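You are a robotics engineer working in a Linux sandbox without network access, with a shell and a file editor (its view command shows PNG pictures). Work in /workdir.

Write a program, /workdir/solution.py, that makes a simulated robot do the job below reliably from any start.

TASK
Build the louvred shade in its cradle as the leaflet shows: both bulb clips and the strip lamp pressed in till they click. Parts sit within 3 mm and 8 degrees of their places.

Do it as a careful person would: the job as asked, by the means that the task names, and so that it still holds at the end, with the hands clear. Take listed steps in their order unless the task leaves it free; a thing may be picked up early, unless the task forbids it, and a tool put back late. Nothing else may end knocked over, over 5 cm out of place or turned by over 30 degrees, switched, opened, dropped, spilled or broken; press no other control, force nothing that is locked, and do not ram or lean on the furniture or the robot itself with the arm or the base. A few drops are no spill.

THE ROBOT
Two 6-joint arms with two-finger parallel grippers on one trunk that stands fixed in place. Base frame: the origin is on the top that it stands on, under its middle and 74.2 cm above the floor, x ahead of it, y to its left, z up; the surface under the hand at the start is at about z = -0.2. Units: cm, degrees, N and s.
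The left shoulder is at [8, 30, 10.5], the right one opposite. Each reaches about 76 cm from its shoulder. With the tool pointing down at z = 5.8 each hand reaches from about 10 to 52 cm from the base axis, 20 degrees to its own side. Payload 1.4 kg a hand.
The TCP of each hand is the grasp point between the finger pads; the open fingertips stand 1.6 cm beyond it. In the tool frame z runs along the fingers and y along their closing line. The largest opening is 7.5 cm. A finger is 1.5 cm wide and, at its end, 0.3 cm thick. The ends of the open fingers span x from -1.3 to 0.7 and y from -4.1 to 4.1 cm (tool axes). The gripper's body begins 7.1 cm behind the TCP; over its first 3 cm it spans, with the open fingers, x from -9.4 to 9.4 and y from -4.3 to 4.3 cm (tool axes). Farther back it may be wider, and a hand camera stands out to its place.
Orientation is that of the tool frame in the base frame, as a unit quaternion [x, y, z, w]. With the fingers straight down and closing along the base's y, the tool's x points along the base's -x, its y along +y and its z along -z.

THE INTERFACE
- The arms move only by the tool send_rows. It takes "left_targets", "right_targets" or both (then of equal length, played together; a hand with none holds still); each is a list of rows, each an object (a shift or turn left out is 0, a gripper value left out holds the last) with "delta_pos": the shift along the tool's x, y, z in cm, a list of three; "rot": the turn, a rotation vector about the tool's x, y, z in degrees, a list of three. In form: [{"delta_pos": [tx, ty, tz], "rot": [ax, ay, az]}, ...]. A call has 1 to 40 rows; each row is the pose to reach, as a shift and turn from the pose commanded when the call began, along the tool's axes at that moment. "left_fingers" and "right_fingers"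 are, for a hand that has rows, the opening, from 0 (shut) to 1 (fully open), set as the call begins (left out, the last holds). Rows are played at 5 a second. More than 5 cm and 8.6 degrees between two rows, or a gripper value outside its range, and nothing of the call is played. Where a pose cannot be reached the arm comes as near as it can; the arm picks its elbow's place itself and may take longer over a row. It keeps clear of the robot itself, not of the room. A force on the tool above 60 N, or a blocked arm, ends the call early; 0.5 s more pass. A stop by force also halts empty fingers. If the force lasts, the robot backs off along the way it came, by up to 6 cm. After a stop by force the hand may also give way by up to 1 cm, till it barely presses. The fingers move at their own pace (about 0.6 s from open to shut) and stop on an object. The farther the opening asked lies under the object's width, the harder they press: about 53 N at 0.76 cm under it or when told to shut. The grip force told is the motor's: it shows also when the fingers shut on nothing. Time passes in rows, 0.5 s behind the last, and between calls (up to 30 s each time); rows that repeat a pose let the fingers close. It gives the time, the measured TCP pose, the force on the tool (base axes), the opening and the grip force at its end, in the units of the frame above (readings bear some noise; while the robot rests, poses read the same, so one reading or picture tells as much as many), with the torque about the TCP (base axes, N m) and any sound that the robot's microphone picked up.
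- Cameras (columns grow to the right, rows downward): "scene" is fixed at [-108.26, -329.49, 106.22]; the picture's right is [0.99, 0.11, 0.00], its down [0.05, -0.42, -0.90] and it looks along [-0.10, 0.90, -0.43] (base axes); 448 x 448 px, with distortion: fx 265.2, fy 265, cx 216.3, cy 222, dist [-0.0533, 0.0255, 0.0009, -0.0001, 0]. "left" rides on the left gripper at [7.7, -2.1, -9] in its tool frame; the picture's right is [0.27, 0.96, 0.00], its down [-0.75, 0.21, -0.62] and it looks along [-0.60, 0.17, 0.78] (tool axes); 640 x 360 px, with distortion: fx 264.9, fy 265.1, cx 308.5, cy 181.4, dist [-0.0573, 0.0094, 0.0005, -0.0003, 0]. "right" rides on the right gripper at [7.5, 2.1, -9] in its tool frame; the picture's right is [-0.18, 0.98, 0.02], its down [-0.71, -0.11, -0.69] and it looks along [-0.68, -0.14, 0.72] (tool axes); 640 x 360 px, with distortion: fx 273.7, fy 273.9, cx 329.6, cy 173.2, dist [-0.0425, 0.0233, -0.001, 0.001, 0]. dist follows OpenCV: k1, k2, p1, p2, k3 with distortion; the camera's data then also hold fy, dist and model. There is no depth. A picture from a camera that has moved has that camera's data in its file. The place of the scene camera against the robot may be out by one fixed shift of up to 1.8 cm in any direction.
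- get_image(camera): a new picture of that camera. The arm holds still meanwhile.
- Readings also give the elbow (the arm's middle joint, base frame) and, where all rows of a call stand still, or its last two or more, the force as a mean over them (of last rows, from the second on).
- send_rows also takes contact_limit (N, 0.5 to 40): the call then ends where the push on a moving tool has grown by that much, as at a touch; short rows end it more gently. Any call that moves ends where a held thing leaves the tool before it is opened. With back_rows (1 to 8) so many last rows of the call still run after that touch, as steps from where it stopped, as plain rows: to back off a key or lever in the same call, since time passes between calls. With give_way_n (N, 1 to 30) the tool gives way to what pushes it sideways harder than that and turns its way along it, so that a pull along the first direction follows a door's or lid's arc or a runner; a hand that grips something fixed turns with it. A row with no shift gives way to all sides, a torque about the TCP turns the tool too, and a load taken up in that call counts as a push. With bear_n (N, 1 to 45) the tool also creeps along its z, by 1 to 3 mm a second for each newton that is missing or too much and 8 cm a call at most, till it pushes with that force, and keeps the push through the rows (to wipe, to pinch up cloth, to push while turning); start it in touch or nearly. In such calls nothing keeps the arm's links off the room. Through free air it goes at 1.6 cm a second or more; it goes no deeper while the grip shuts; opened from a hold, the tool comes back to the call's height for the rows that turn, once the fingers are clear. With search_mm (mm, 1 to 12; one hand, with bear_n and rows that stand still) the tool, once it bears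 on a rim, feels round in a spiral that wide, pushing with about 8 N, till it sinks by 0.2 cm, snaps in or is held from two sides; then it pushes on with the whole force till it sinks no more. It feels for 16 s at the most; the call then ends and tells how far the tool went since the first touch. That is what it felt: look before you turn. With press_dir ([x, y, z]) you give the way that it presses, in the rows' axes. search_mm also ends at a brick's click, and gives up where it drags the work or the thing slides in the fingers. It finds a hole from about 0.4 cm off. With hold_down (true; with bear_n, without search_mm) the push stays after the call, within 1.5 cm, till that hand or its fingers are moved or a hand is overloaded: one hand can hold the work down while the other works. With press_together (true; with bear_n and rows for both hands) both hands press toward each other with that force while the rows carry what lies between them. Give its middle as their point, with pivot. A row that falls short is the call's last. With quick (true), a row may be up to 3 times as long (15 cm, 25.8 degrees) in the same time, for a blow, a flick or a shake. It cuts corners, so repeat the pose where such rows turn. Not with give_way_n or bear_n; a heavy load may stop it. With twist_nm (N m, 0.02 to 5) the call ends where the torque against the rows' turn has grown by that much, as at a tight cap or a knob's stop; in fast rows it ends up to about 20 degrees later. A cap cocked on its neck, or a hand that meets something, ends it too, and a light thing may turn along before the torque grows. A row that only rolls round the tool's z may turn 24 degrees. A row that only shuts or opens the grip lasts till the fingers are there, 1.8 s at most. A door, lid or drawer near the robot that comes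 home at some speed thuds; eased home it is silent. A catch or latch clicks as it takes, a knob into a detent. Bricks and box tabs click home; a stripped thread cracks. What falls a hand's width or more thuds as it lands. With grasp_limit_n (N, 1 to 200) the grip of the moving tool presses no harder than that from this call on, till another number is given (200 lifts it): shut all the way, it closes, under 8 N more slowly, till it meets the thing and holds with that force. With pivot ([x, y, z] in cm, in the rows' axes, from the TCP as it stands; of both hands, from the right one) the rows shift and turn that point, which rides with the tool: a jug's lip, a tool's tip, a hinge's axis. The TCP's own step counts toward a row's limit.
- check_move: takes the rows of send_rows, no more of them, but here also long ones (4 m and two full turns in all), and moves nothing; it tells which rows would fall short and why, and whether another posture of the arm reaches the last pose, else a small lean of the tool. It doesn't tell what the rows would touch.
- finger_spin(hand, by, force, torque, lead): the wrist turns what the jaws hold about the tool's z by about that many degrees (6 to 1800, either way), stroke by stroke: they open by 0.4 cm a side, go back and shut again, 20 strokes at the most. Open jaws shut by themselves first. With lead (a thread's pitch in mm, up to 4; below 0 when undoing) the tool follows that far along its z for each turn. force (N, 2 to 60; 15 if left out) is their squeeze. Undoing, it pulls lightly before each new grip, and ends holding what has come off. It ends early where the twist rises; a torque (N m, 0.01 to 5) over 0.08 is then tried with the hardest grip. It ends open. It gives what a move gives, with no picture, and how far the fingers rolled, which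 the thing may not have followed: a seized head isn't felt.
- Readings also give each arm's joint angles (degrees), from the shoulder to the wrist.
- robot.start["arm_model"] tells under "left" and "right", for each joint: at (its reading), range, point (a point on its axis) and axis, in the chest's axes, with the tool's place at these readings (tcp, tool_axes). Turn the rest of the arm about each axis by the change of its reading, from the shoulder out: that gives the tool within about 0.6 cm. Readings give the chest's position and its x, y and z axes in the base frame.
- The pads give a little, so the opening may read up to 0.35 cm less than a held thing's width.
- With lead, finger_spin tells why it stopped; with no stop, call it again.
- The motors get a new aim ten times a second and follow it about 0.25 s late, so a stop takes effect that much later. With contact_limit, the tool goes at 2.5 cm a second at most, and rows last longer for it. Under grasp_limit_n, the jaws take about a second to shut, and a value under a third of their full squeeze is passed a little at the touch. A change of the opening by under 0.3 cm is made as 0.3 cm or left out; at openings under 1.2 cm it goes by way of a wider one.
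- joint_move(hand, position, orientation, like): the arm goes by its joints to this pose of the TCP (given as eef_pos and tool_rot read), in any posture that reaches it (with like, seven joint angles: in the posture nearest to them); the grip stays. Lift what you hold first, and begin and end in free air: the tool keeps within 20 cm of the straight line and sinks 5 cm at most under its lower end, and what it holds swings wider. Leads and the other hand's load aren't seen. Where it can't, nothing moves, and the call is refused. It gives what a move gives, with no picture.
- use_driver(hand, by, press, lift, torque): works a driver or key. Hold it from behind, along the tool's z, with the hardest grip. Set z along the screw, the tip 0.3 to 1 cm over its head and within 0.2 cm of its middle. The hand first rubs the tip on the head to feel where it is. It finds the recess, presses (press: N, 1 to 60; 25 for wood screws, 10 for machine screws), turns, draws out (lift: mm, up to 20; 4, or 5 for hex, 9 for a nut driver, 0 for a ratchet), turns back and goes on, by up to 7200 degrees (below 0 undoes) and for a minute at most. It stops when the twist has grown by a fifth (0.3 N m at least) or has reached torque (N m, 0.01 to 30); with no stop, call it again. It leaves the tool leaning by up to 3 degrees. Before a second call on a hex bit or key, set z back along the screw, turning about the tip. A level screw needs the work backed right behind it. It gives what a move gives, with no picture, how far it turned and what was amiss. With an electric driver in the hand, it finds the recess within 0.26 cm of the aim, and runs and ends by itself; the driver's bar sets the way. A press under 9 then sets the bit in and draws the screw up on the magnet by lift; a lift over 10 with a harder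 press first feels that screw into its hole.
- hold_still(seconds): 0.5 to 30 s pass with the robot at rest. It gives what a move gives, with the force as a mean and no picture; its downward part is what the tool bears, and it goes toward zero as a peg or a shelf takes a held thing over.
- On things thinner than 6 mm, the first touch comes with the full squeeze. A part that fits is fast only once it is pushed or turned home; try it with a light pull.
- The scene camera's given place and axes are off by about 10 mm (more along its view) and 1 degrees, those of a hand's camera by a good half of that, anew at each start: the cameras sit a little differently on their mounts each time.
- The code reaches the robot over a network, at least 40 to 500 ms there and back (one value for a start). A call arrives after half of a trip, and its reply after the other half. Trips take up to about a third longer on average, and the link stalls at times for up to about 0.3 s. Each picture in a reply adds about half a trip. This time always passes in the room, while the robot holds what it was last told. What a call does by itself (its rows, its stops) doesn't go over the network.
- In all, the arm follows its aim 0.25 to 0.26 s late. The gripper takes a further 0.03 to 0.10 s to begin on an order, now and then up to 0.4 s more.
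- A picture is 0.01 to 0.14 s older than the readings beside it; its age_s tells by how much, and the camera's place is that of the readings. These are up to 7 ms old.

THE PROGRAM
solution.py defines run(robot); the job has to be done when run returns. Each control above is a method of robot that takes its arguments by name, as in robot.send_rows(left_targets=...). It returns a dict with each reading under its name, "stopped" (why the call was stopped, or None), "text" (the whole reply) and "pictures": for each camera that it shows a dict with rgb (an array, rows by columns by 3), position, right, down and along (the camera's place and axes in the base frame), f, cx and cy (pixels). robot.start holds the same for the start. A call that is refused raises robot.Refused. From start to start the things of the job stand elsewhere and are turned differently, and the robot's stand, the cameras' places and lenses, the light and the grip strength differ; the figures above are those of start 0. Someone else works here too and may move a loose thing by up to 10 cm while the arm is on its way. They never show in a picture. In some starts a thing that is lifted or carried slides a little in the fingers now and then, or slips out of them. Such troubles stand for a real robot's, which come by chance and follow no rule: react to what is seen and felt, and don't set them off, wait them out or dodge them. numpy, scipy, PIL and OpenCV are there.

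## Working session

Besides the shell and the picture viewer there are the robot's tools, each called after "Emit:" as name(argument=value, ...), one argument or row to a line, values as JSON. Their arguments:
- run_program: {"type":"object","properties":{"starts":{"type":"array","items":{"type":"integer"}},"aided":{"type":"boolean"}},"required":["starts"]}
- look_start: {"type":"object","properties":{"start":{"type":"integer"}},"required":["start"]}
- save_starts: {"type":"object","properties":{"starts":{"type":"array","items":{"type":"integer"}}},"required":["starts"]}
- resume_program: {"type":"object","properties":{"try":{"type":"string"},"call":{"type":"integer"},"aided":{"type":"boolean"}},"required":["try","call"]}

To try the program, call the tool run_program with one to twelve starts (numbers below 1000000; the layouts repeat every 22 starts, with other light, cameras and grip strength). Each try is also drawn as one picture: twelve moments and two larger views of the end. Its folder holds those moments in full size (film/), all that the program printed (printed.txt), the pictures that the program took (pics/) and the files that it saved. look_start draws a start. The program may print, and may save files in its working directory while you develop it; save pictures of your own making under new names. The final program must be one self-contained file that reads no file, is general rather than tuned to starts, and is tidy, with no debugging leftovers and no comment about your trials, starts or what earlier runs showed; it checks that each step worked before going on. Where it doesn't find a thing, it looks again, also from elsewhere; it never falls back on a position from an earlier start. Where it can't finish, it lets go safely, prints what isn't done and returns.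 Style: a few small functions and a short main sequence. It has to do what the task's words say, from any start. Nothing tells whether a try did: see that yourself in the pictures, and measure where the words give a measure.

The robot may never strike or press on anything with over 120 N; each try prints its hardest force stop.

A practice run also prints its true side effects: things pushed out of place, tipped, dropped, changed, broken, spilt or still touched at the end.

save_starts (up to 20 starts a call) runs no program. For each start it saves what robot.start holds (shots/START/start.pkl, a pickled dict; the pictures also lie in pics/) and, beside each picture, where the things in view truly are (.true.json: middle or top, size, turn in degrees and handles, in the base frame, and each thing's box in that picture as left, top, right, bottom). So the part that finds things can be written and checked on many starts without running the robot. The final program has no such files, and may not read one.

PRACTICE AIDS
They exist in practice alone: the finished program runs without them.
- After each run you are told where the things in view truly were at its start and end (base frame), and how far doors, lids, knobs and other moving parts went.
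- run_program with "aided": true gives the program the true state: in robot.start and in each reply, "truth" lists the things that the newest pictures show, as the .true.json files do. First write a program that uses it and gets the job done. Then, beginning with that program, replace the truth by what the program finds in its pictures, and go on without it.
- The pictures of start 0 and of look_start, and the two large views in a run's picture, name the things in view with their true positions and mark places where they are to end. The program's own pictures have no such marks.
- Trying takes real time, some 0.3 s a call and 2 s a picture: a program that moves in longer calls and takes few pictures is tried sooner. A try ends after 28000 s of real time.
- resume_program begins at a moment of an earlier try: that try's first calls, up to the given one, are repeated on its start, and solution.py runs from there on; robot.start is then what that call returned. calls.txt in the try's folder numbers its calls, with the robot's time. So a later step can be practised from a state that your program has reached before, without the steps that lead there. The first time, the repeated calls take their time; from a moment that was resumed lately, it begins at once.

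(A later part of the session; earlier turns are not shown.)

```bash
cd /workdir && cat src/l_job.py
```

```text
# ---------------------------------------------------------------- the job

SURVEY = [(10, -5, 105, 72, 0, 0), (22, -5, 105, 58, 15, 35), (55, 0, 100, 72, 0, 55), (45, -10, 118, 55, -15, 0),
          (35, 5, 95, 75, 20, -35), (75, 8, 88, 85, 38, -90), (55, 12, 84, 80, 30, -80), (35, 6, 90, 85, 38, -100),
          (30, -18, 116, 85, 38, -90), (60, -18, 122, 80, 45, -90), (0, -20, 118, 85, -38, 90),
          (30, -15, 113, 85, -45, 90), (48, 10, 86, 85, -38, 80), (27, 14, 82, 78, -30, 105), (3, 8, 88, 85, -38, 90)]
FIXED = np.full(6, 0.001)
# How a held part may have crept or slipped, with z along the line of sight. The pads keep it in their plane.
IN_HAND = np.array([[0.1, 0.015, 0.02, 0.12, 1.5, 0.7], [0.4, 0.015, 0.25, 0.12, 8, 0.7]])
SEATED = np.array([0.1, 0.1, 0.05, 0.5, 0.3, 0.4])
TOLERANCE = 0.25

# x, z: a part's place in what carries it. clear, entry, release: the heights above that place at which it
# is clear of everything, has to be lined up, and is let go. dip: how far below the entry it is tried.
# play: the shifts and the turn that the entry allows. clicks: whether it snaps in.
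Seat = collections.namedtuple('Seat', 'kind x z clear entry release dip play clicks')
SEATS = [Seat(TROUGH, 0, 1.03, 5, 2.6, 0, 0.8, (0.3, 0.3, 1.5), False),
         Seat(REFLECTOR, 0, 0.3, 6.5, 1.22, 0.75, 0.65, (0.15, 0.15, 0.7), False),
         *[Seat(CLIP, x, 0.4, 6.5, 1.12, 0, 0.8, (0.13, 0.13, 3), True) for x in (-PIN_X, PIN_X)],
         Seat(LAMP, 0, 2.35, 5.8, 1.55, 0, 0.9, (0.25, 0.25, 1.2), True),
         *[Seat(CHEEK, x, 0.4, 6.3, 1.2, 0, 0.85, (0.08, 0.15, 1), False) for x in (-CHEEK_X, CHEEK_X)],
         *[Seat(LOUVRE, x, 3.9, 4, 1.2, 0, 0.85, (0.065, 0.15, 0.9), False) for x in LOUVRE_XS]]
# Moves that end in the seat: their cost in all, and the kind of goal and the plan of the first.
Way = collections.namedtuple('Way', 'cost stage plan')


def grid(xs, ys, step):
    return box(np.arange(*xs, step), np.arange(*ys, step), [0])


def other_than(goals, T, distance):
    """Those of the goals that lie farther than the distance from the pose T, where 1 cm counts as 4 degrees."""
    return [(cost, G) for cost, G in goals if np.linalg.norm((G - T) * [41, 41, 41, 4]) > distance]


def alike(things, *kinds):
    return [thing for thing in things if thing.kind in kinds]


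class Bench:
    """The robot at its bench: what it knows, and how it finds things."""

    def __init__(self, robot):
        self.robot, self.world = robot, World()
        self.arms = [Arm(robot, self.world, side) for side in SIDES]
        self.arms[1].other, self.arms[0].other = self.arms
        self.cradle, self.rack, self.packet = (self.world.add(kind) for kind in (CRADLE, FULL_RACK, PACKET))
        self.parts = [self.world.add(seat.kind) for seat in SEATS]
        self.trough, self.packet.size = self.parts[0], 1
        self.area, self.spots, self.fitted = grid((12, 56), (-50, 70), 4), None, []

    def fix(self, kind, T):
        body = self.world.add(kind)
        body.size = 1
        self.world.put(body, None, T, FIXED)
        return body

    def look_round(self):
        """Takes pictures with each hand in postures that exercise all its joints."""
        views = [View(side, self.robot.start['pictures'][side], self.world.postures) for side in SIDES]
        for arm in self.arms:
            arm.settle()
            arm.follow([arm.rest])
        for arm in self.arms:
            for i, q in enumerate(SURVEY):
                arm.follow([arm.mirror(q)], gap=FULL_GAP if i < 2 else 3 if i < 4 else 0)
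                views.append(arm.look())
            arm.follow([arm.rest])
            arm.model = views[-1]
        return views

    def survey(self):
        """Calibrates the arms and finds the cradle, the room's limits and the parts."""
        world, views = self.world, self.look_round()
        overlaps = calibrate(world, self.arms, views)
        easel = self.fix(EASEL, easel_pose(world, overlaps))
        self.fix(FEET, np.eye(4))
        self.find_cradle(views)
        self.mark_out(easel, overlaps)
        self.face_cradle()
        views = scan(self.arms, self.area, views, 10)
        chart = self.chart(views, self.area, CRADLE)
        if not self.find(self.rack, views, chart):
            self.seek(self.rack)
        self.unpack_rack(views)
        for body in alike(self.parts, TROUGH, REFLECTOR, LAMP) + [self.packet]:
            self.find(body, views, chart)
        chart = self.chart(views, self.area, CLIP)
        for body in alike(self.parts, CLIP):
            if self.find(body, views, chart) < CERTAIN:
                with contextlib.suppress(Trouble):
                    self.seek(body)

    def chart(self, views, points, kind):
        border = kind.shape.radius / 2 + 3
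        return Chart(self.world, views, points.min(0)[:2] - border, points.max(0)[:2] + border,
                     0.3 if kind.shape.radius > 8 else 0.17)

    def find(self, body, views, chart, least=FOUND, hints=(), tumbled=False):
        """Locates the body in the chart. Gives its likeness, or 0 if that is not above least."""
        world, spread = self.world, FLAT if body is self.rack else LOOSE
        guesses = chart.search(body.shape, body.kind.rests, (0.94, 1, 1.06) if body.size else [world.scale])
        found = choose(world, body, views, [(T, 1) for T in hints] + guesses, spread, least, 7 + len(hints))
        if tumbled and not found:
            guesses = chart.search(body.shape, perches(body.kind), [world.scale])
            found = choose(world, body, views, guesses, TUMBLED, least, 60)
        if found and body in self.parts and lies_flat(world, body):
            world.put(body, None, laid_flat(world, body, world.pose(body)), FLAT)
            world.fit(best_views(world, views, body, 7), [body])
        return found

    def find_cradle(self, views):
        """The cradle gives the kit's scale and the table's height."""
        world, heights = self.world, [shift(z=LEVEL * i) for i in range(-7, 4)]
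        for _ in range(3):
            guesses = self.chart(views, self.area, CRADLE).search(CRADLE.shape, heights, (0.94, 0.98, 1.02, 1.06))
            world.x[0] = guesses[0][1]
            if choose(world, self.cradle, views, guesses, FLAT + [0, 0, 1, 0, 0, 0], FOUND):
                world.ground(self.cradle)
                return world.fit(views, [self.cradle])
            views += scan(self.arms, grid((20, 45), (-20, 36), 4), [], 6)
        raise Trouble('the cradle is not to be seen')

    def mark_out(self, easel, overlaps):
        """Sets the bounds of the work, from the cradle and the leaflet behind it."""
        world, T = self.world, self.world.pose(self.cradle)
        T = T if T[:3, 1] @ world.pose(easel)[:3, 1] > 0 else T @ turn('z', 180)
        yaw = untwist(T if T[:3, 1] @ world.pose(easel)[:3, 1] > 0.99 else world.pose(easel))[5]
        world.put(easel, None, easel_pose(world, overlaps, [yaw], T[:3, 3]), FIXED)
        self.fix(WALL, T @ turn('z', 180) @ shift(x=54))
        area = apply(T, grid((-40, 41), (-30, 27), 4))
        reach = np.min([norm(area - arm.chain.base) for arm in self.arms], 0)
        outside = EASEL.shape.distances(apply(inv(world.pose(easel)), area)).min(1) > 0.5
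        self.area, self.spots = area[(area[:, 0] > 6) & (reach < 56) & outside], apply(T, grid((-33, 22), (-21, 5), 3))
        log('cradle', untwist(T), world.scale, untwist(inv(T) @ world.pose(easel)))

    def face_cradle(self):
        """Turns the wrists in the arms' resting postures so that an idle camera sees the work from the side."""
        world = self.world
        points = apply(world.pose(self.cradle), box(range(-16, 17, 4), (-6, 0, 6), (2, 7, 12)))
        for arm in self.arms:
            options = [arm.mirror([*PARK[:3], 70, 0, roll]) for roll in range(-100, 101, 10)]
            cameras = world.base(arm.side) @ np.array([arm.chain.tool(q) for q in options]) @ world.mount(arm.side)
            arm.rest = options[np.sum(sightings(arm.model, arm.model.edges.free, cameras, points) ** 0.2, 1).argmax()]

    def unpack_rack(self, views):
        """Takes the plates to stand in the rack's slots, unless they are clearly seen to stick out of them."""
        world = self.world
        self.rack.shape = RACK.shape
        for kind, xs in RACK_SLOTS.items():
            for part, x in zip(alike(self.parts, kind), xs):
                T = world.pose(self.rack) @ scaled(shift(x, 0, 0.41), world.scale)
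                world.put(part, None, T, [0.1, 0.2, 0.05, 1, 3, 1], T)
        for part in alike(self.parts, *RACK_SLOTS):
            choose(world, part, views, [(world.pose(part) @ T, 1) for T in (np.eye(4), *slides(part))], LOOSE, CERTAIN)

    def make_room(self):
        """Moves aside the loose parts that the seated trough would hem in."""
        for part, seat in zip(self.parts, SEATS):
            fitting = Fitting(self, part, seat)
            if part.kind in (REFLECTOR, CLIP, LAMP) and not fitting.lost and fitting.is_hemmed_in():
                fitting.persist(aside=True)

    def fit(self, kind):
        """Fits the parts of one kind, each in the seat that suits it best. Toppled plates wait for the others."""
        options = [[Fitting(self, part, seat) for part in alike(self.parts, kind)] for seat in alike(SEATS, kind)]
        efforts = [[fitting.effort() ** 2 for fitting in row] for row in options]
        fittings = [options[i][j] for i, j in zip(*linear_sum_assignment(efforts))]
        for may_wait, fitting in itertools.product((True, False), fittings):
            if fitting not in self.fitted:
                fitting.run(may_wait)

    def inspect(self):
        """Looks the shade over and refits any plate that later work has disturbed."""
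        views = self.overview()
        for fitting in [fitting for fitting in self.fitted if fitting.error(views) > TOLERANCE]:
            if not fitting.is_seated():
                self.fitted.remove(fitting)
                if fitting.plate:
                    fitting.run()

    def withdraw(self):
        for arm in self.arms:
            with contextlib.suppress(Trouble, self.robot.Refused):
                park(arm)

    def report(self):
        done = [fitting.part for fitting in self.fitted]
        left = [part.kind.name for part in self.parts if part not in done]
        print('Not fitted: ' + ', '.join(left) if left else 'The shade is built.')

    def overview(self):
        points = apply(self.world.pose(self.cradle), grid((-14, 15), (-4, 5), 4) + [0, 0, 4])
        return scan(self.arms, points, [], 4)

    def seek(self, part, radii=(11, 20), hints=()):
        """Looks for a part within the radii of where it was, then all over the bench. hints are poses to try first."""
        world, regions, views = self.world, [(self.area, FOUND, False)], []
        last = None if part.home is None else world.pose(part)
        if last is not None:
            hints, middle = [T @ S for T in (last, *hints) for S in (np.eye(4), *slides(part))], world.middle(part)
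            regions[:0] = [(middle * [1, 1, 0] + grid((-r, r + 1), (-r, r + 1), r / 3), CERTAIN, r < 15) for r in radii]
        part.parent = part.home = None
        for points, least, tumbled in regions:
            views = scan(self.arms, points, views, 8 if least > FOUND else 20)
            if views and self.find(part, views, self.chart(views, points, part.kind), least, hints, tumbled):
                return
        if last is not None:
            world.put(part, None, last, LOOSE)
        raise Trouble(f'the {part.kind.name} is not to be seen')


class Fitting:
    """Brings one part to its seat, whatever state it is in."""

    def __init__(self, bench, part, seat):
        self.bench, self.world, self.arms, self.part, self.seat = bench, bench.world, bench.arms, part, seat
        self.base = bench.cradle if part is bench.trough else bench.trough
        self.twin, self.plan, self.lost, self.balked = np.eye(4), None, part.home is None, False
        self.random, self.searches, self.slack, self.plate = np.random.default_rng(0), 0, 0, part.kind in RACK_SLOTS
        self.sources, self.stops = [], []    # where the part has been taken up, and where passed on

    @property
    def arm(self):
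        return self.plan.arm

    def place(self, height=0., offset=np.zeros(6)):
        """The part's pose at a height above its seat."""
        at = shift(self.seat.x, 0, self.seat.z + height)
        return self.world.pose(self.base) @ scaled(at, self.world.scale) @ twist(offset) @ self.twin

    def miss(self):
        """The part's shift and turn from its seat, along the trough's axes."""
        return untwist(self.twin @ inv(self.place()) @ self.world.pose(self.part) @ inv(self.twin))

    def offset(self):
        """The shift of the part's middle from its seat, whichever way round it is."""
        return apply(inv(self.place()), self.world.middle(self.part)) - self.part.shape.middle * self.world.scale

    def tool_for(self, T):
        return T @ inv(self.world.pose(self.part)) @ self.arm.tool

    def run(self, may_wait=False):
        """Fits the part. If that fails, it is set down."""
        try:
            if self.persist(may_wait=may_wait):
                self.bench.fitted.append(self)
            elif not may_wait:
                raise Trouble(f'the {self.part.kind.name} would not go in')
        finally:
            if self.part.parent in SIDES:
                self.persist(aside=True)

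    def persist(self, aside=False, may_wait=False):
        """Tries again and again to fit the part, or only to move it aside. Tells whether it worked."""
        for arm in self.arms:
            arm.snags.clear()
        for _ in range(24):
            if may_wait and not (self.lost or self.part.parent) and is_toppled(self.world, self.part):
                break
            try:
                if self.advance(aside):
                    return True
            except (Trouble, self.bench.robot.Refused) as trouble:
                print(f'{self.part.kind.name}: {trouble}')
                log_trouble(trouble)
                self.recover()
        return False

    def recover(self):
        """Notes where it went wrong, and gets a hand that has lost or missed the part clear of it."""
        for arm in self.arms:
            arm.snags.append(arm.tool)
        if self.part.parent in SIDES and not self.holds():
            self.let_go(None)
            self.lost = True

    def holds(self):
        width = self.plan.grip.width
        return self.arm.squeeze > 10 and max(width / 3, width - 0.7) < self.arm.gap < width + 0.15

    def advance(self, aside):
        """Finds the part, or takes it and fits it or passes it on for a better grip. Tells whether that was all."""
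        if self.lost:
            self.search([] if aside else [self.place()])
            return not (aside or self.seat.clicks) and norm(self.offset()) < 0.6 and self.is_seated()
        if self.part.parent not in SIDES:
            self.decide(aside)
            self.grasp()
            self.lift()
        stage = self.decide(aside or self.balked, self.plan)
        if stage:
            self.stops.append(self.plan.goal)
            (self.hand_over if self.plate and stage == 1 else self.set_down)(self.plan.goal)
            return aside
        self.insert()
        self.let_go(self.base)
        if not self.is_seated():
            raise Trouble('it is not in its seat')
        return True

    def search(self, hints):
        """Looks for the part. Every third search goes all over the bench, lest a look-alike nearby hold the work up."""
        self.searches += 1
        self.bench.seek(self.part, (11, 20) if self.searches % 3 else (), hints + self.sources[-1:])
        self.lost = self.balked = False

    def goals(self, stage):
        """Where the part may go, as (cost, pose).

        Stage 0: into its seat. 1: upright on the table, or for a plate into the other hand. 2: any way up on the table.
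        """
        kind = self.part.kind
        if stage == 0:
            home = self.place(self.seat.release) @ inv(self.twin)
            return [(40 * abs(twin[2, 1]), home @ twin) for twin in kind.twins]
        rests = [(0, rest) for rest in kind.rests[:1 if kind is LAMP else 3]]
        if kind is CLIP and stage == 1:
            rests = [(lean ** 2 / 30, lying(kind.shape, turn('y', lean))) for lean in (-25, -20, -10, 0, 10, 20, 25)]
        goals = (meeting_places(self.part) if self.plate and stage == 1
                 else resting_places(self.arms, self.part, self.bench.spots, rests))
        for T in self.stops:
            goals = other_than(goals, T, 15)
        return goals

    def effort(self):
        if self.lost:
            return 0
        plan = best_plan(self.arms, self.part, self.world.pose(self.part), self.goals(0), self.seat.clear, self.slack)
        return plan.cost if plan else 150 + norm(self.miss()[:3])

    def way_from(self, T, stages, held=None):
        """The shortest way that brings the part from the pose T to its seat; or None."""
        for stage in range(stages):
            goals, rise, ways = self.goals(stage), 3 if stage else self.seat.clear, []
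            for _ in range(8):
                plan = goals and best_plan(self.arms, self.part, T, goals, rise, self.slack, held)
                if not plan:
                    break
                if stage == 0:
                    return Way(plan.cost, 0, plan)
                rest = (self.way_over(plan, plan.goal) if self.plate and stage == 1
                        else self.way_from(laid_flat(self.world, self.part, plan.goal), stage))
                ways += [Way(plan.cost + rest.cost, stage, plan)] if rest else []
                if rest and rest.cost < 36 * (rest.stage + 1):
                    break
                goals = other_than(goals, plan.goal, 50)
            if ways:
                return min(ways, key=lambda way: way.cost)

    def way_over(self, giving, T):
        """The way to the seat for the other hand, when the part is held out in the pose T; or None."""
        with giving.arm.waiting(giving.arm.solve(T @ giving.grip.pose)[0], giving.grip.width):
            plan = best_plan([giving.arm.other], self.part, T, self.goals(0), self.seat.clear, self.slack)
        return plan and Way(plan.cost, 0, plan)

    def way_aside(self, held=None):
        """A move to any free place; or None. If need be a clip is taken askew, and the shutting fingers turn it."""
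        goals, middle = self.goals(2), self.world.middle(self.part)
        for skew in (0, -25, 25) if self.part.kind is CLIP and not held else (0,):
            T = pose(middle) @ turn('z', skew) @ pose(-middle) @ self.world.pose(self.part)
            plan = goals and best_plan(self.arms, self.part, T, goals, 3, self.slack, held)
            if plan:
                return Way(plan.cost, 2, plan)

    def is_hemmed_in(self):
        """Whether it is much easier to move the part aside now than to take it once the trough is seated."""
        world, T, start = self.world, self.world.pose(self.part), self.world.save()
        if apart(self.part.shape, (inv(world.pose(self.bench.cradle)) @ T)[None], CRADLE.shape, 6)[0] > 5:
            return False
        world.put(self.base, None, Fitting(self.bench, self.base, SEATS[0]).place(), FIXED)
        later = self.way_from(T, 3)
        world.restore(start)
        cost = later.plan.cost if later else np.inf
        now = cost > 45 and self.way_aside()
        log('hemmed', self.part.kind.name, cost, now and now.cost)
        return now and now.cost < cost - 20

    def decide(self, aside, held=None):
        """Makes a plan, and gives the stage to which it leads."""
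        way = not aside and self.way_from(self.world.pose(self.part), 3, held) or self.way_aside(held)
        self.lost = not (way or held)
        log('plan', way.stage, way.plan.arm.side, way.plan.cost, way.cost, way.plan.opening, untwist(way.plan.goal), f'cpu {_tm.process_time():.0f}') if way and (not held or way.stage) else 0
        return self.adopt(way)

    def adopt(self, way):
        if not way:
            self.slack = 0.35
            raise Trouble('there is no way to move it')
        _, stage, self.plan = way
        if stage == 0:
            self.twin = self.twin @ inv(self.place(self.seat.release)) @ self.plan.goal
        return stage

    def sight(self):
        """Looks where the part lies. Tells whether it may be there: it is seen, or hidden, or in a deep shadow."""
        world, part, view = self.world, self.part, self.arm.look()
        spread = FLAT if lies_flat(world, part) else LOOSE / 2
        return (is_hidden(world, view, part) or track(world, [view], part, (spread, 2 * spread))
                or tint(world, [view], part)[1] < 0.45)

    def lose(self, how):
        self.lost = True
        raise Trouble(how)

    def grasp(self):
        """Looks at the part once more and grips it as planned. Fingertips that reach the table bear on it."""
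        world, part, (_, arm, grip, take, opening, _) = self.world, self.part, self.plan
        park(arm.other)
        log_planned = world.pose(part) @ take
        travel(arm, arm.solve(approach(world.pose(part) @ take))[0], opening)
        if not self.sight():
            self.lose('it is not where it was')
        log('seen', untwist(inv(log_planned) @ world.pose(part) @ take))
        arm.glide(approach(world.pose(part) @ take, 2))
        self.sight()
        T = world.pose(part) @ take
        with contextlib.suppress(Trouble):
            push = 4 * (T[2, 3] + FINGER_TIP * T[2, 2] < 0.1)
            arm.glide(approach(T, 1.4), T, push=push, free=False)
            if norm(arm.tool[:3, 3] - T[:3, 3]) > 0.35:
                arm.glide(T, push=push, free=False)
            arm.grip(0)
        slip = untwist(inv(T) @ arm.tool)
        log('grip', slip, arm.gap, grip.width)
        world.put(part, arm.side, arm.tool @ inv(grip.pose @ twist(slip * [1, 0, 1, 0, 1, 0])), FIXED)
        if not self.holds():
            raise Trouble('the fingers missed it')
        arm.expect_load(1)
        arm.clicks = 0

    def lift(self):
        arm, T = self.arm, self.arm.tool
        self.sources.append(self.world.pose(self.part))
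        arm.glide(shift(z=3) @ T)
        log('load', arm.lag[-1])
        if arm.tool[2, 3] < T[2, 3] + 1:
            self.let_go(None)
            self.lose('it is stuck')
        self.watch()

    def watch(self, beside=()):
        """Looks how the part sits in the fingers and, with the other hand too, where the things beside it are."""
        log_before = inv(self.arm.tool) @ self.world.pose(self.part)
        if not self.holds():
            raise Trouble('it has slipped out')
        views = [self.arm.look(), *([self.arm.other.look()] if beside else [])]
        track(self.world, views, self.part, IN_HAND, self.arm.tool @ shift(z=0.7) @ turn('y', -33), beside)
        log('in hand', untwist(inv(self.arm.tool) @ self.world.pose(self.part) @ inv(log_before)), *([self.miss(), log_truth(self)] if beside else []))
        if beside and self.world.support(views, self.base) < 0.1:
            raise Trouble(f'the {self.base.kind.name} is not in its place')

    def set_down(self, T):
        """Puts the part on the table in the pose T."""
        arm = self.arm
        travel(arm, arm.solve(self.tool_for(shift(z=2.5) @ T))[0])
        self.watch()
        arm.glide(self.tool_for(shift(z=0.8) @ T))
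        arm.glide(self.tool_for(T), push=1, free=False)
        self.let_go(None)
        self.world.put(self.part, None, laid_flat(self.world, self.part, self.world.pose(self.part)), FLAT)
        self.lost = not self.sight() or self.balked

    def hand_over(self, T):
        """Holds the part out in the pose T for the other hand to take. The hand that ends up empty goes away."""
        giving, giver = self.plan, self.arm
        travel(giver, giver.solve(self.tool_for(T))[0])
        self.watch()
        T = self.world.pose(self.part)
        self.adopt(self.way_over(giving, T))
        log('over', giver.q, self.arm.solve(T @ self.plan.take)[0], self.plan.cost, giving.grip.pose[1, 3], self.plan.take[1, 3])
        try:
            with giver.waiting(giver.q, giver.gap):
                self.grasp()
        except Trouble:
            self.plan, self.lost = giving, False
            self.world.put(self.part, giver.side, T, FIXED)
            raise
        finally:
            with self.arm.waiting(self.arm.q, self.arm.gap):
                self.arm.other.release(1.5)
                park(self.arm.other)

    def let_go(self, parent):
        self.world.put(self.part, parent, self.world.pose(self.part), SEATED)
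        self.arm.release(0.55 if self.seat.release and parent else 1.1)

    def insert(self):
        """Brings the part over its seat and tries it there, and a little beside, until it goes home."""
        arm, seat, beside = self.arm, self.seat, list({self.base, self.bench.cradle})
        travel(arm, arm.solve(self.tool_for(self.place(seat.clear)))[0])
        if self.base is self.bench.trough:
            self.world.loosen(self.base, SEATED, self.world.pose(self.base))
        self.watch(beside)
        arm.glide(self.tool_for(self.place(seat.clear - 1)), self.tool_for(self.place(seat.entry + 0.6)))
        for attempt in range(10):
            arm.relax()
            self.watch(beside)
            offset = np.zeros(6)
            offset[[0, 1, 5]] = self.random.uniform(-1, 1, 3) * seat.play * np.minimum(attempt / 3, (3, 1.8, 1.8))
            if self.peck(offset) and self.lower(min(0.4 + 0.15 * attempt, 0.95)):
                return
            arm.glide(self.tool_for(self.place(seat.entry + 0.6)))
        self.balked = not self.plate    # a plate would fall over if it were set down for a fresh grip
        raise Trouble('it does not go in')

    def peck(self, offset):
        """Lines the part up with the wrist alone, then dips it with the shoulder alone. Tells whether it went in."""
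        arm, seat = self.arm, self.seat
        weight = 1 / np.array([*seat.play[:2], 0.05, 4, 4, seat.play[2]])
        for trial in range(12):
            motions, need = self.motions(self.place(seat.entry, offset) @ inv(self.twin))
            left = need - motions[:, 1] * need[2] / motions[2, 1]
            if norm((left * weight)[[0, 1, 5]]) < 0.35 + trial / 30:
                break
            step = np.zeros(6)
            step[3:] = np.linalg.lstsq(motions[:, [1, 3, 4, 5]] * weight[:, None], need * weight, rcond=None)[0][1:]
            matters = abs(step) * norm(motions.T * weight)
            arm.nudge(np.clip(step, -3, 3) * (matters > min(0.2, 0.9 * matters.max())))
        log('lined', trial, left, self.miss()[2])
        arm.nudge(np.eye(6)[1] * (need[2] - seat.dip) / motions[2, 1])
        log('peck', self.miss(), log_truth(self))
        return self.miss()[2] < seat.entry * self.world.scale - seat.dip / 2

    def motions(self, goal):
        """How the joints move the part, and how it has to move to the goal: at the height at which it enters."""
        level = shift(z=self.world.scale * (RIM - self.seat.z - self.seat.entry) * self.plate)
        frame = inv(self.world.base(self.arm.side)) @ goal @ level
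        motions = np.kron(np.eye(2), frame[:3, :3].T) @ self.arm.chain.screws(self.arm.q, frame[:3, 3])
        return motions, -untwist(inv(goal @ level) @ self.world.pose(self.part) @ inv(self.twin) @ level)

    def lower(self, leeway):
        """Lowers the part that has entered, and presses it if it has to click. Tells whether it is home."""
        arm, seat = self.arm, self.seat
        with contextlib.suppress(Trouble):
            T = self.place(seat.release, self.miss() * [0.5, 0.5, 0, 0, 0, 1])
            arm.glide(self.tool_for(T), push=0 if seat.release else 3, free=False)
            log('down', self.miss(), log_truth(self))
            for push in range(8, 50, 8):
                if seat.clicks and not arm.clicks:
                    arm.play([arm.aim_for(arm.solve(self.tool_for(self.place()))[0], np.zeros(6), push)] * 3)
                    log('press', push, self.miss(), log_truth(self))
        return arm.clicks if seat.clicks else norm(self.miss()[1:3] - [0, seat.release]) < leeway

    def is_seated(self):
        """Looks whether the part is in its seat: from where the hands are, and if in doubt from several sides."""
        if self.seat.clicks or self.error([arm.look() for arm in self.arms]) < TOLERANCE / 2:
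            return True
        error = self.error(self.bench.overview())
        self.lost = error > 1
        return error < TOLERANCE

    def error(self, views):
        """How far the part is seen from its place, beyond what its seat allows. It is taken to be where it is seen."""
        world, part, plate = self.world, self.part, self.plate
        world.put(part, self.base, self.place(), FIXED)
        start, results = world.save(), []
        for spread, blurs in ((SEATED + plate * np.array([0, 0.2, 0.15, 1, 3, 0]), FINE), (LOOSE + 0.5, COARSE)):
            world.restore(start)
            world.loosen(self.base, SEATED * (self.base is self.bench.trough), world.pose(self.base))
            world.loosen(part, spread, world.pose(part))
            world.fit(views, [part, self.base], blurs)
            results.append((world.support(views, part) * 0.7 ** len(results), world.save()))
        support, state = max(results, key=lambda r: r[0])
        world.restore(state)
        off = self.offset()
        log('check', part.kind.name, len(views), np.array([r[0] for r in results]), self.twin[:3, :3] @ off, log_truth(self))
        error = norm(np.maximum(abs(off) - ([0.1, 0, 0] if plate else 0.15), 0)) if support > 0.15 else np.inf
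        if error < TOLERANCE and part is not self.bench.trough:
            world.put(part, self.base, self.place(), FIXED)
        return error
```

View /workdir/runs/034_start161/film.png

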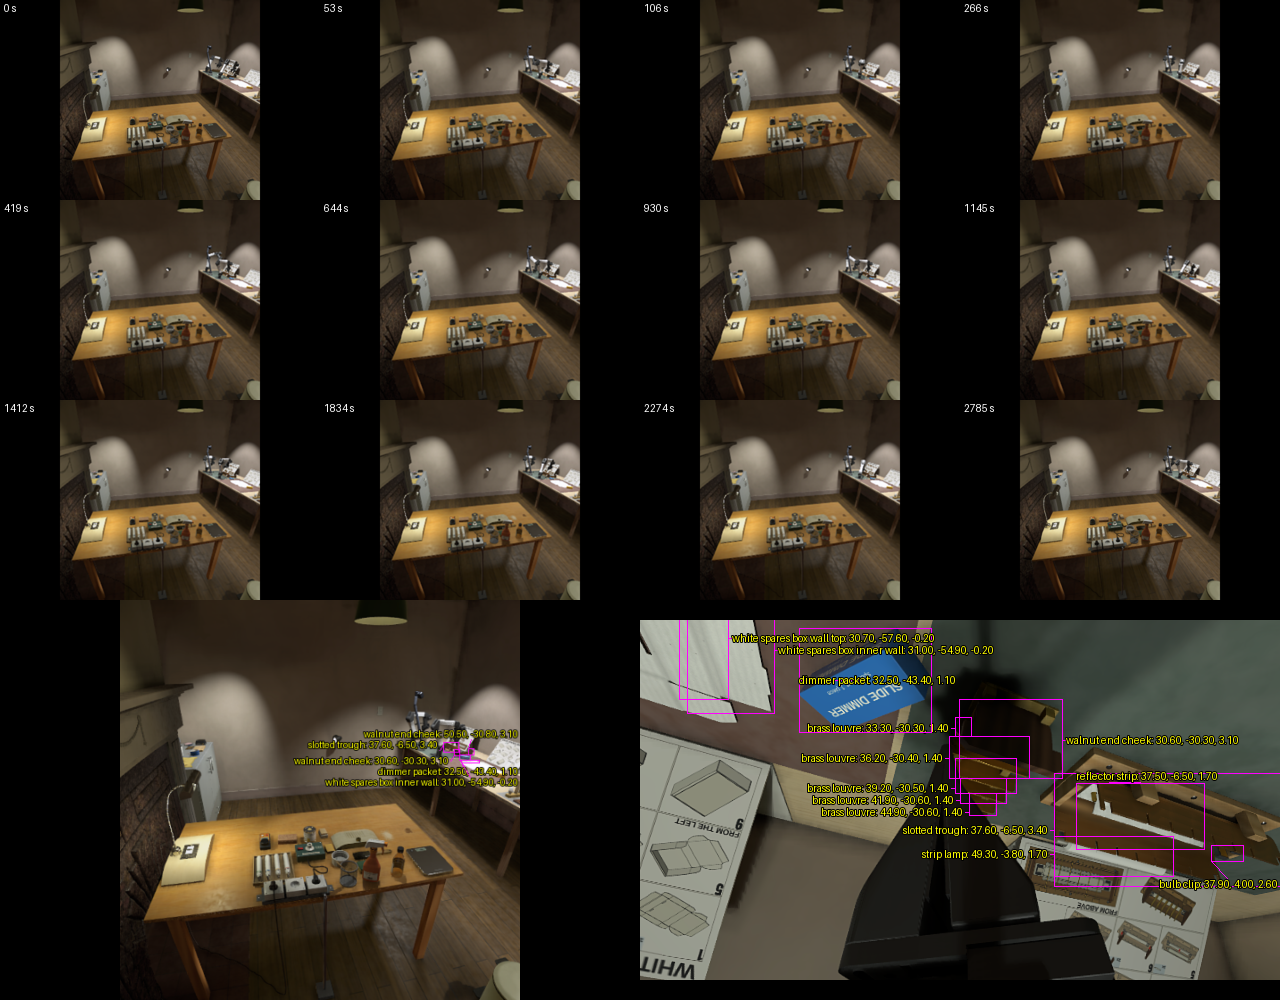

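```bash
cd /workdir && ls runs/034_start161 && wc -l runs/034_start161/calls.txt && head -5 runs/034_start161/calls.txt | cut -c1-250 && ls runs/034_start161/pics | wc -l && ls runs/034_start161/pics | tail -8; cat dev/v.py; ls runs/034_start161/film
```

```text
calls.txt
film
film.png
pics
printed.txt
solution.py
1137 runs/034_start161/calls.txt
1 0.9 s joint_move
2 4.4 s send_rows
3 5.5 s joint_move
4 8.9 s send_rows
5 11.4 s send_rows
782
989_right.json
989_right.png
990_left.json
990_left.png
993_right.json
993_right.png
994_left.json
994_left.png
"""v.py run n n n ... [z=1] [cols=3] [raw=1] [crop=x,y,w,h]"""
exec(open('/workdir/dev/core.py').read())
o=dict(z=1,cols=3,raw=0,crop=None); ims=[]; lab=[]
for a in sys.argv[1:]:
    if '=' in a: o[a.split('=')[0]]=eval(a.split('=')[1])
for a in sys.argv[1:]:
    if '=' in a: continue
    if '_' in a: R=Run(a); continue
    n=int(a); z=o['z']
    if n in R.looks and not o['raw']:
        W,v,b,bs=R.look(n); im=overlay(W,v,[b]+bs,z)
    else: im=cv2.resize(bright(R.pic(n)['rgb']),None,fx=z,fy=z,interpolation=cv2.INTER_CUBIC if z>1 else cv2.INTER_AREA)
    im=im[::-1,::-1]
    if o['crop']: x,y,w,h=[int(c*z) for c in o['crop']]; im=im[y:y+h,x:x+w]
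    ims.append(im); lab.append(n)
montage(ims,'/workdir/pics/m.png',o['cols'],1,lab,flip=False)
00_0s.png
01_53s.png
02_106s.png
03_266s.png
04_419s.png
05_644s.png
06_930s.png
07_1145s.png
08_1412s.png
09_1834s.png
10_2274s.png
11_2785s.png
```

```bash
cd /workdir && cat src/i_find.py src/k_plan.py
```

```text
# ---------------------------------------------------------------- finding things

DIRECTIONS, LEVEL = 12, 0.4
FOUND = 0.27    # the likeness from which a thing counts as seen
SEEN = 0.2    # the same, where it is expected
CERTAIN = 0.38    # and from which a search ends
# The doubt (shifts and turns) about a thing that lies flat, one that may not, and one that has fallen on others.
FLAT = np.array([0.4, 0.4, 0.01, 0.03, 0.03, 3])
LOOSE = np.array([0.4, 0.4, 0.15, 1.5, 1.5, 4])
TUMBLED = np.array([0.5, 0.5, 0.5, 6, 6, 4])
Edges = collections.namedtuple('Edges', 'rays ahead clear free lit')


def edges_of(world, view):
    """The picture's edges: rays to them and to a pixel along them, their clearness, and masks of what can be seen."""
    if not view.edges:
        gx, gy = (cv2.Sobel(view.colour, cv2.CV_16S, *d) for d in ((1, 0), (0, 1)))
        free = beside_hand(world, view, 5)
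        v, u = np.nonzero(cv2.Canny(gx, gy, 16 * view.grain, 24 * view.grain, L2gradient=True) & free)
        slopes = np.stack([gx[v, u], gy[v, u]], -1) / 8
        slope = slopes[np.arange(len(u)), norm(slopes).argmax(1)]
        uv = np.c_[u, v].astype(float)
        clear = norm(slope) ** 2 / (norm(slope) ** 2 + (3 * view.grain) ** 2)
        ahead = uv + unit(slope)[:, ::-1] * [1, -1]
        view.edges = Edges(view.rays(uv), view.rays(ahead), clear, free, free * view.light)
    return view.edges


class Chart:
    """The level edges that many views agree on, by height, direction and place above a patch of table."""

    def __init__(self, world, views, low, high, cell):
        self.low, self.cell, self.maps = np.array(low), cell, {}
        self.cells = tuple(np.ceil((np.array(high) - low) / cell).astype(int))
        self.cameras, columns = [], []
        for view in views:
            edges, C = edges_of(world, view), world.pose(view)
            a, b = edges.rays @ C[:3, :3].T, edges.ahead @ C[:3, :3].T
            steep = a[:, 2] < -0.35
            lean, run = -a[steep, :2] / a[steep, 2:], (a[:, :2] / a[:, 2:] - b[:, :2] / b[:, 2:])[steep]
            direction = np.round(np.arctan2(run[:, 1], run[:, 0]) * DIRECTIONS / np.pi) % DIRECTIONS
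            weight = (edges.clear * a[:, 2] ** 2)[steep] * norm(run)
            columns.append(np.c_[np.tile(C[:3, 3], (len(lean), 1)), lean, direction, weight])
            self.cameras.append((view, C))
        self.edges = np.vstack(columns).astype(np.float32)

    def cover(self, z):
        """How well each place at that height is seen."""
        coarse = np.array(self.cells) // 6 + 1
        xy = self.low + (np.moveaxis(np.indices(coarse), 0, -1) + 0.5) * self.cell * self.cells / coarse
        points, total = np.dstack([xy, np.full(coarse, z)]), 0
        for view, C in self.cameras:
            local = apply(inv(C), points)
            total += sample(view.edges.lit, view.pixels(local)) * view.shows(local) * ((C[2, 3] - z) / norm(local)) ** 2
        return cv2.resize(total.astype(np.float32), self.cells[::-1])

    def level(self, index):
        """For each direction, a map of the lines that run that way at one height."""
        if index not in self.maps:
            drop = self.edges[:, 2] - index * LEVEL
            at = np.round((self.edges[:, :2] + self.edges[:, 3:5] * drop[:, None] - self.low) / self.cell).astype(int)
            on = np.all((at >= 0) & (at < self.cells), 1)
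            flat = np.ravel_multi_index((self.edges[on, 5].astype(int), *at[on].T), (DIRECTIONS, *self.cells))
            lines = np.bincount(flat, self.edges[on, 6] * drop[on] / self.cell, DIRECTIONS * np.prod(self.cells))
            lines = lines.reshape(-1, *self.cells).astype(np.float32) / (self.cover(index * LEVEL) + 0.7)
            lines += 0.5 * (np.roll(lines, 1, 0) + np.roll(lines, -1, 0))
            ridges = [np.minimum(cv2.GaussianBlur(m, (0, 0), 0.8), 0.4) - cv2.GaussianBlur(m, (0, 0), 3) for m in lines]
            self.maps[index] = np.int8(np.clip(np.round(250 * np.array(ridges)), -127, 127))
        return self.maps[index]

    def scores(self, points, tangents):
        """How well edge points fit when shifted to each place."""
        at = np.round(points / [self.cell, self.cell, LEVEL]).astype(int)
        direction = np.round(np.arctan2(tangents[:, 1], tangents[:, 0]) * DIRECTIONS / np.pi).astype(int) % DIRECTIONS
        pad, (w, h) = abs(at[:, :2]).max(), self.cells
        total = np.zeros((w + 2 * pad, h + 2 * pad), np.int16)
        for (x, y, z), d in zip(at, direction):
            total[pad - x:pad - x + w, pad - y:pad - y + h] += self.level(z)[d]
        return total[pad:pad + w, pad:pad + h] / np.float32(90 * len(at))

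    def search(self, shape, rests, scales):
        """The best fits of a shape that lies in one of the rests, as (pose, scale), best first."""
        best, which, tried = np.zeros(self.cells, np.float32), np.zeros(self.cells, int), []
        for rest in rests:
            points, tangents = level_edges(shape, rest)
            if len(points) < 40:
                continue
            step = min(15, 130 * self.cell / norm(points[:, :2]).max())
            span = 180 if abs(rest[2, 2]) > 0.999 else 360
            for scale, yaw in itertools.product(scales, np.arange(0, span, step)):
                T = turn('z', yaw)
                score = self.scores(apply(T, points) * scale, apply(T, tangents))
                which[score > best] = len(tried)
                best = np.maximum(best, score)
                tried.append((T @ pose(rest[:3, 3] * scale, rest[:3, :3]), scale))
        peaks = np.argwhere((best == cv2.dilate(best, np.ones((7, 7)))) & (best > 0.04))
        peaks = peaks[np.argsort(-best[tuple(peaks.T)])[:400]]
        return [(shift(*(self.low + self.cell * peak)) @ tried[i][0], tried[i][1])
                for peak, i in zip(peaks, which[tuple(peaks.T)])]


def level_edges(shape, rest):
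    """A sample of the level edge points of a lying shape, each as likely as it is to be seen from above."""
    seen = []
    for eye in apply(inv(rest), np.vstack([circle(0, 0, 33, 8, 3), circle(0, 0, 33, 20, 7)])):
        i = shape.facing(eye)
        i = i[abs(shape.tangents[i] @ rest[2, :3]) < 0.45]
        seen.append(i[~shape.hides(eye, shape.points[i], -0.02)])
    i = np.sort(np.concatenate(seen))
    i = i[np.linspace(0, len(i) - 1, min(160, len(i) // 15)).astype(int)]
    return apply(rest, shape.points[i]), shape.tangents[i] @ rest[:3, :3].T


def perches(kind):
    """The tilted and raised poses in which a thing may come to lie on others."""
    for rest in kind.rests:
        steps = np.minimum(140 / np.ptp(apply(rest, kind.shape.corners), axis=0)[:2], 20)
        pitches, rolls = ([i * step for i in range(-3, 4) if abs(i * step) < 45] for step in steps)
        for pitch, roll, level in itertools.product(pitches, rolls, range(0, 18, 3)):
            yield shift(z=LEVEL * level) @ lying(kind.shape, turn('y', pitch) @ turn('x', roll) @ rest)


def unhidden(world, view, body, points):
    """Which of the body's points no other thing hides."""
    return world.in_sight(view, points, solids=[solid for solid in world.solids() if solid is not body])


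def tint(world, views, body):
    """How warm (red against blue) the body's place looks, and how light its dull and its gleaming parts are."""
    shape, colours = body.shape, [np.zeros((0, 3))]
    blend = np.random.default_rng(0).dirichlet(np.full(len(shape.solids[0]), 0.3), 25)
    points = apply(world.pose(body), blend @ shape.solids[0] * world.size(body))
    for view in views:
        seen = points[unhidden(world, view, body, points)]
        if len(seen):
            colours.append(sample(view.rgb, view.pixels(apply(inv(world.pose(view)), seen))) / view.grey)
    colours = np.vstack(colours)
    if len(colours) < 8:
        return 0, 0, 0
    warmth = (colours[:, 0] - colours[:, 2]) / (colours.sum(1) + 0.05)
    return np.median(warmth), *np.percentile(colours.mean(1), (25, 70))


def is_toppled(world, body):
    return body.kind in RACK_SLOTS and world.pose(body)[2, 2] < 0.9


def clashes(world, body, doubt=0):
    """Whether the body lies inside another, well inside a keep-off zone, or where another of its kind is."""
    skin, middle = apply(world.sized_pose(body), body.shape.skin), world.middle(body)
    for other in set(world.located()) - {body}:
        lined_up = abs(world.pose(other)[:, 0] @ world.pose(body)[:, 0]) > 0.9
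        if other.shape is RACK.shape and body.kind in RACK_SLOTS and lined_up:
            continue    # the rack's shape leaves out its slots
        points = apply(np.linalg.inv(world.sized_pose(other)), middle[None] if other.kind is FEET else skin)
        if (other.shape.clearance(points, 0) + doubt < (-0.35 if len(other.shape.points) else -1.5)
                or other.kind is body.kind and norm(world.middle(other) - middle) + doubt < 0.9):
            return True
    return middle[0] < -6


def best_views(world, views, body, count):
    """The views that show most of the body, near by and well lit."""
    points, worth = apply(world.sized_pose(body), body.shape.skin[::len(body.shape.skin) // 20]), {}
    for view in views:
        local = apply(inv(world.pose(view)), points)
        light = sample(view.light, view.pixels(local))
        worth[view] = np.mean(unhidden(world, view, body, points) * light) ** 2 / norm(local).mean()
    return sorted((view for view in views if worth[view]), key=worth.get)[-count:]


def has_its_colour(world, views, body):
    kind, (warmth, dull, gleam) = body.kind, tint(world, views, body)
    return kind.warmth[0] < warmth < kind.warmth[1] and gleam > kind.lightness[0] and dull < kind.lightness[1]


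def likeness(world, views, body):
    """The support of the body's edges; nothing if its colour is wrong or it lies inside something."""
    if not has_its_colour(world, views, body) or clashes(world, body):
        return 0
    support, *ends = world.supports(views, body)
    if body.shape.radius < 4:
        return support * min(0.4 + 0.15 * len(views), 1)
    # Any straight edge suits a long thing's side, so its ends count more; and any corner suits a plate's one end.
    return (support + 2 * (min(ends) if is_toppled(world, body) else np.mean(ends))) / 3


def choose(world, body, views, guesses, spread, least, tries=8):
    """Fits the body from each plausible guess (pose, scale). Keeps the best and gives its likeness, if over least."""
    start, results = world.save(), []
    for T, scale in guesses:
        world.restore(start)
        body.size = scale if body.size else None
        world.put(body, None, T, spread)
        near = not clashes(world, body, spread[2]) and best_views(world, views, body, 7)
        if near and has_its_colour(world, near, body):
            world.fit(near, [body])
            results.append((likeness(world, near, body), world.save()))
            if sum(1 if score else 0.3 for score, _ in results) >= tries:
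                break
    score, state = max(results, key=lambda r: r[0], default=(0, start))
    log_found(world, body, score, least, state)
    world.restore(state if score > least else start)
    return score * (score > least)


def laid_flat(world, body, T):
    """The pose in which the body would come to rest on the table from the pose T."""
    rest = max(body.kind.rests, key=lambda R: R[2, :3] @ T[2, :3])
    x, y, _ = apply(T, body.shape.middle * world.size(body))
    return shift(x, y) @ turn('z', untwist(T @ inv(rest))[5]) @ scaled(rest, world.size(body))


def lies_flat(world, body):
    off = untwist(inv(laid_flat(world, body, world.pose(body))) @ world.pose(body))
    return body.kind is not LAMP and norm(off[:3]) < 0.35 and np.radians(norm(off[3:])) * body.shape.radius < 0.5


def is_hidden(world, view, body):
    return unhidden(world, view, body, apply(world.sized_pose(body), body.shape.skin)).mean() < 0.9 / body.shape.radius


def slides(body):
    """Shifts along the body's length, which only its ends give away."""
    return [pose(d * body.shape.axis) for d in (-0.8, 0.8, -1.6, 1.6, -2.4, 2.4) if body.shape.radius > 4]


def track(world, views, body, spreads, frame=None, beside=()):
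    """Refits a body and those beside it to fresh views. Tells whether the body is seen.

    It is taken to have moved, by the small or the large spread or along its length, only if that fits clearly better.
    """
    start, results, (small, large) = world.save(), [], spreads
    showing = [view for view in views if not is_hidden(world, view, body)] or views[:1]
    guesses = [(0, np.eye(4), 0 * small, FINE), (0.04, np.eye(4), small, FINE), (0.08, np.eye(4), large, COARSE)]
    for doubt, slide, spread, blurs in guesses + [(0.1, slide, large, COARSE[1:]) for slide in slides(body)]:
        if len(results) >= len(guesses) and max(score for score, _ in results) > CERTAIN + 0.05:
            break
        world.restore(start)
        world.move(body, slide)
        world.loosen(body, spread, frame)
        world.fit(views, [body, *beside] if results or body.parent not in SIDES else beside, blurs)
        support = np.mean([world.support([view], body) for view in showing])
        for view in views:
            world.adopt(view)
        results.append((support - doubt, world.save()))
    score, state = max(results, key=lambda r: r[0])
    world.restore(state if score > SEEN else results[0][1] if beside else start)
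    log_view(world, views, body, beside, [r[0] for r in results], start)
    return score > SEEN


# ---------------------------------------------------------------- choosing grips

# take: the tool's pose against the part before the fingers shut.
Plan = collections.namedtuple('Plan', 'cost arm grip take opening goal')


def strain(arm, tools, rise, least):
    """The cost of holding the tool at poses, with the least room for the joints, and of lifting it by rise."""
    (q, _), (room, above) = arm.solve(np.array([tools, shift(z=rise) @ tools]))
    cost = 150 / np.maximum(np.minimum(room, above + 10), 6) + 3 * np.maximum(6 - room, 0) - np.minimum(above, 0)
    cost += 1.5 * np.maximum(q[:, 2] - 143, 0)    # a tightly folded arm may meet its own base
    cost += sum(20 * np.exp(-np.sum(((tools - T) / [0.6, 0.6, 0.6, 7]) ** 2, (1, 2))) for T in arm.snags)
    return np.where((room > least) & (above > -9), cost, np.inf)


def pick_room(space, T, width, slack):
    """The cost of the lack of room for taking something at the tool pose T, and the best opening."""
    path, room = space.arm.solve(np.array([shift(z=0.2) @ T, shift(z=0.8) @ T @ shift(z=-0.8), approach(T)]))
    costs = []
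    for extra, risk in ((2, 0), (1.2, 3), (0.7, 12)):
        opening = min(width + extra, FULL_GAP)
        free = space.clearances(path, opening)[:5].min(1)
        fingers, rest = free[:2].min(), free[2:].min()
        cost = risk + 40 * max(0.4 - fingers, 0) + 15 * (ELBOW_ROOM - rest) + 150 * max(-fingers, 0)
        costs.append((cost if min(fingers - 0.03, rest - 0.4) > -slack and room.min() > -12 else np.inf, opening))
        if fingers > 0.35 or rest <= 0.4 - slack:
            break
    return min(costs)


def place_room(space, T, width, slack):
    free = space.clearances(space.arm.solve(np.array([T, approach(T)]))[0], width + 0.2)
    fingers, rest = free[:2, 0].min(), free[2:5].min()
    cost = 150 * max(0.2 - fingers, 0) + 15 * (ELBOW_ROOM - rest)
    return cost if min(fingers + 0.06, rest - 0.4) > -slack else np.inf


def best_plan(arms, part, T, goals, rise, slack, held=None, effort=40):
    """The cheapest way to take the part at T and hold it at one of the goals, given as (cost, pose); or None.

    held is the plan by which the part is in a hand already; slack is by how much the fingers may brush things.
    """
    world, options, picks, best = arms[0].world, [], {}, None
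    grips = [Grip(scaled(g.pose, world.scale), g.width * world.scale, g.cost) for g in part.kind.grips]
    if held:
        arms, grips = [held.arm], [held.grip._replace(pose=inv(T) @ held.arm.tool)]
        picks[held.arm, 0] = 0, held.opening
    holds, spaces = np.array([g.pose for g in grips]), {arm: Space(arm, but=part) for arm in arms}
    fees, targets = map(np.array, zip(*goals))
    for arm in arms:
        outmost = np.vstack([HAND[0].corners, apply(world.mount(arm.side), CAMERA.corners)])
        taking = [0] if held else strain(arm, T @ holds, 3, -5 * (part.shape.radius < 8)) + [g.cost for g in grips]
        for i in np.nonzero(np.isfinite(taking) & ((T @ holds)[:, 2, 2] < -0.55))[0]:
            tools = targets @ holds[i]
            lean = np.degrees(np.arccos(np.clip(-tools[:, 2, 2], -1, 1)))
            js = np.nonzero((lean < 56) & ((tools[:, 2, :3] @ outmost.T).min(1) + tools[:, 2, 3] > 0.5))[0]
            swing = abs(arm.solve(tools[js])[0] - arm.solve(T @ holds[i])[0]).max(1)
            costs = taking[i] + strain(arm, tools[js], rise, 3) + lean[js] / 5 + swing / 30 + fees[js]
            options += [(cost, arm, i, j) for cost, j in zip(costs, js) if cost < np.inf]
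    for cost, arm, i, j in sorted(options, key=lambda o: o[0]):
        if best and (cost > best.cost or effort < 0):
            break
        if (arm, i) not in picks:
            picks[arm, i] = pick_room(spaces[arm], T @ holds[i], grips[i].width, slack)
        cost += picks[arm, i][0]
        if cost < (best.cost if best else np.inf):
            cost, effort = cost + place_room(spaces[arm], goals[j][1] @ holds[i], grips[i].width, slack), effort - 1
            if cost < (best.cost if best else np.inf):
                best = Plan(cost, arm, grips[i], inv(world.pose(part)) @ T @ holds[i], picks[arm, i][1], goals[j][1])
    return best


def meeting_places(part):
    """Poses, as (cost, pose), in which one hand can hold a plate out aslant to the other."""
    return [(abs(yaw) / 10, shift(x, 0, 19) @ turn('z', yaw + side) @ turn('y', 45) @ pose(-part.shape.middle) @ twin)
            for x in (22, 28) for side in (-90, 90) for yaw in (-30, 0, 30) for twin in part.kind.twins]


def free_spots(space, part, points):
    """Those of the points on the table that are near the part and leave room for it, as (cost, point)."""
    room = space.around(CLIP.shape, np.array([pose(p) for p in points]), 7)
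    cost = 2 * (7 - room) + norm(points - space.arm.world.middle(part)) / 6
    return [(cost[i], points[i]) for i in np.argsort(cost)[:40] if room[i] > min(part.shape.radius, 5)]


def resting_places(arms, part, points, rests):
    """Poses, as (cost, pose), in which the part can be set down in one of the rests, given as (cost, pose)."""
    space = Space(arms[0], but=part, alone=True)
    places = [(a + b, pose(point) @ turn('z', yaw) @ scaled(rest, space.arm.world.scale))
              for a, point in free_spots(space, part, points) for b, rest in rests for yaw in range(0, 360, 30)]
    if part.shape.radius < 5 or not places:
        return places
    room = space.around(part.shape, np.array([T for _, T in places]), 1)
    return [place for place, free in zip(places, room) if free >= 1]
```

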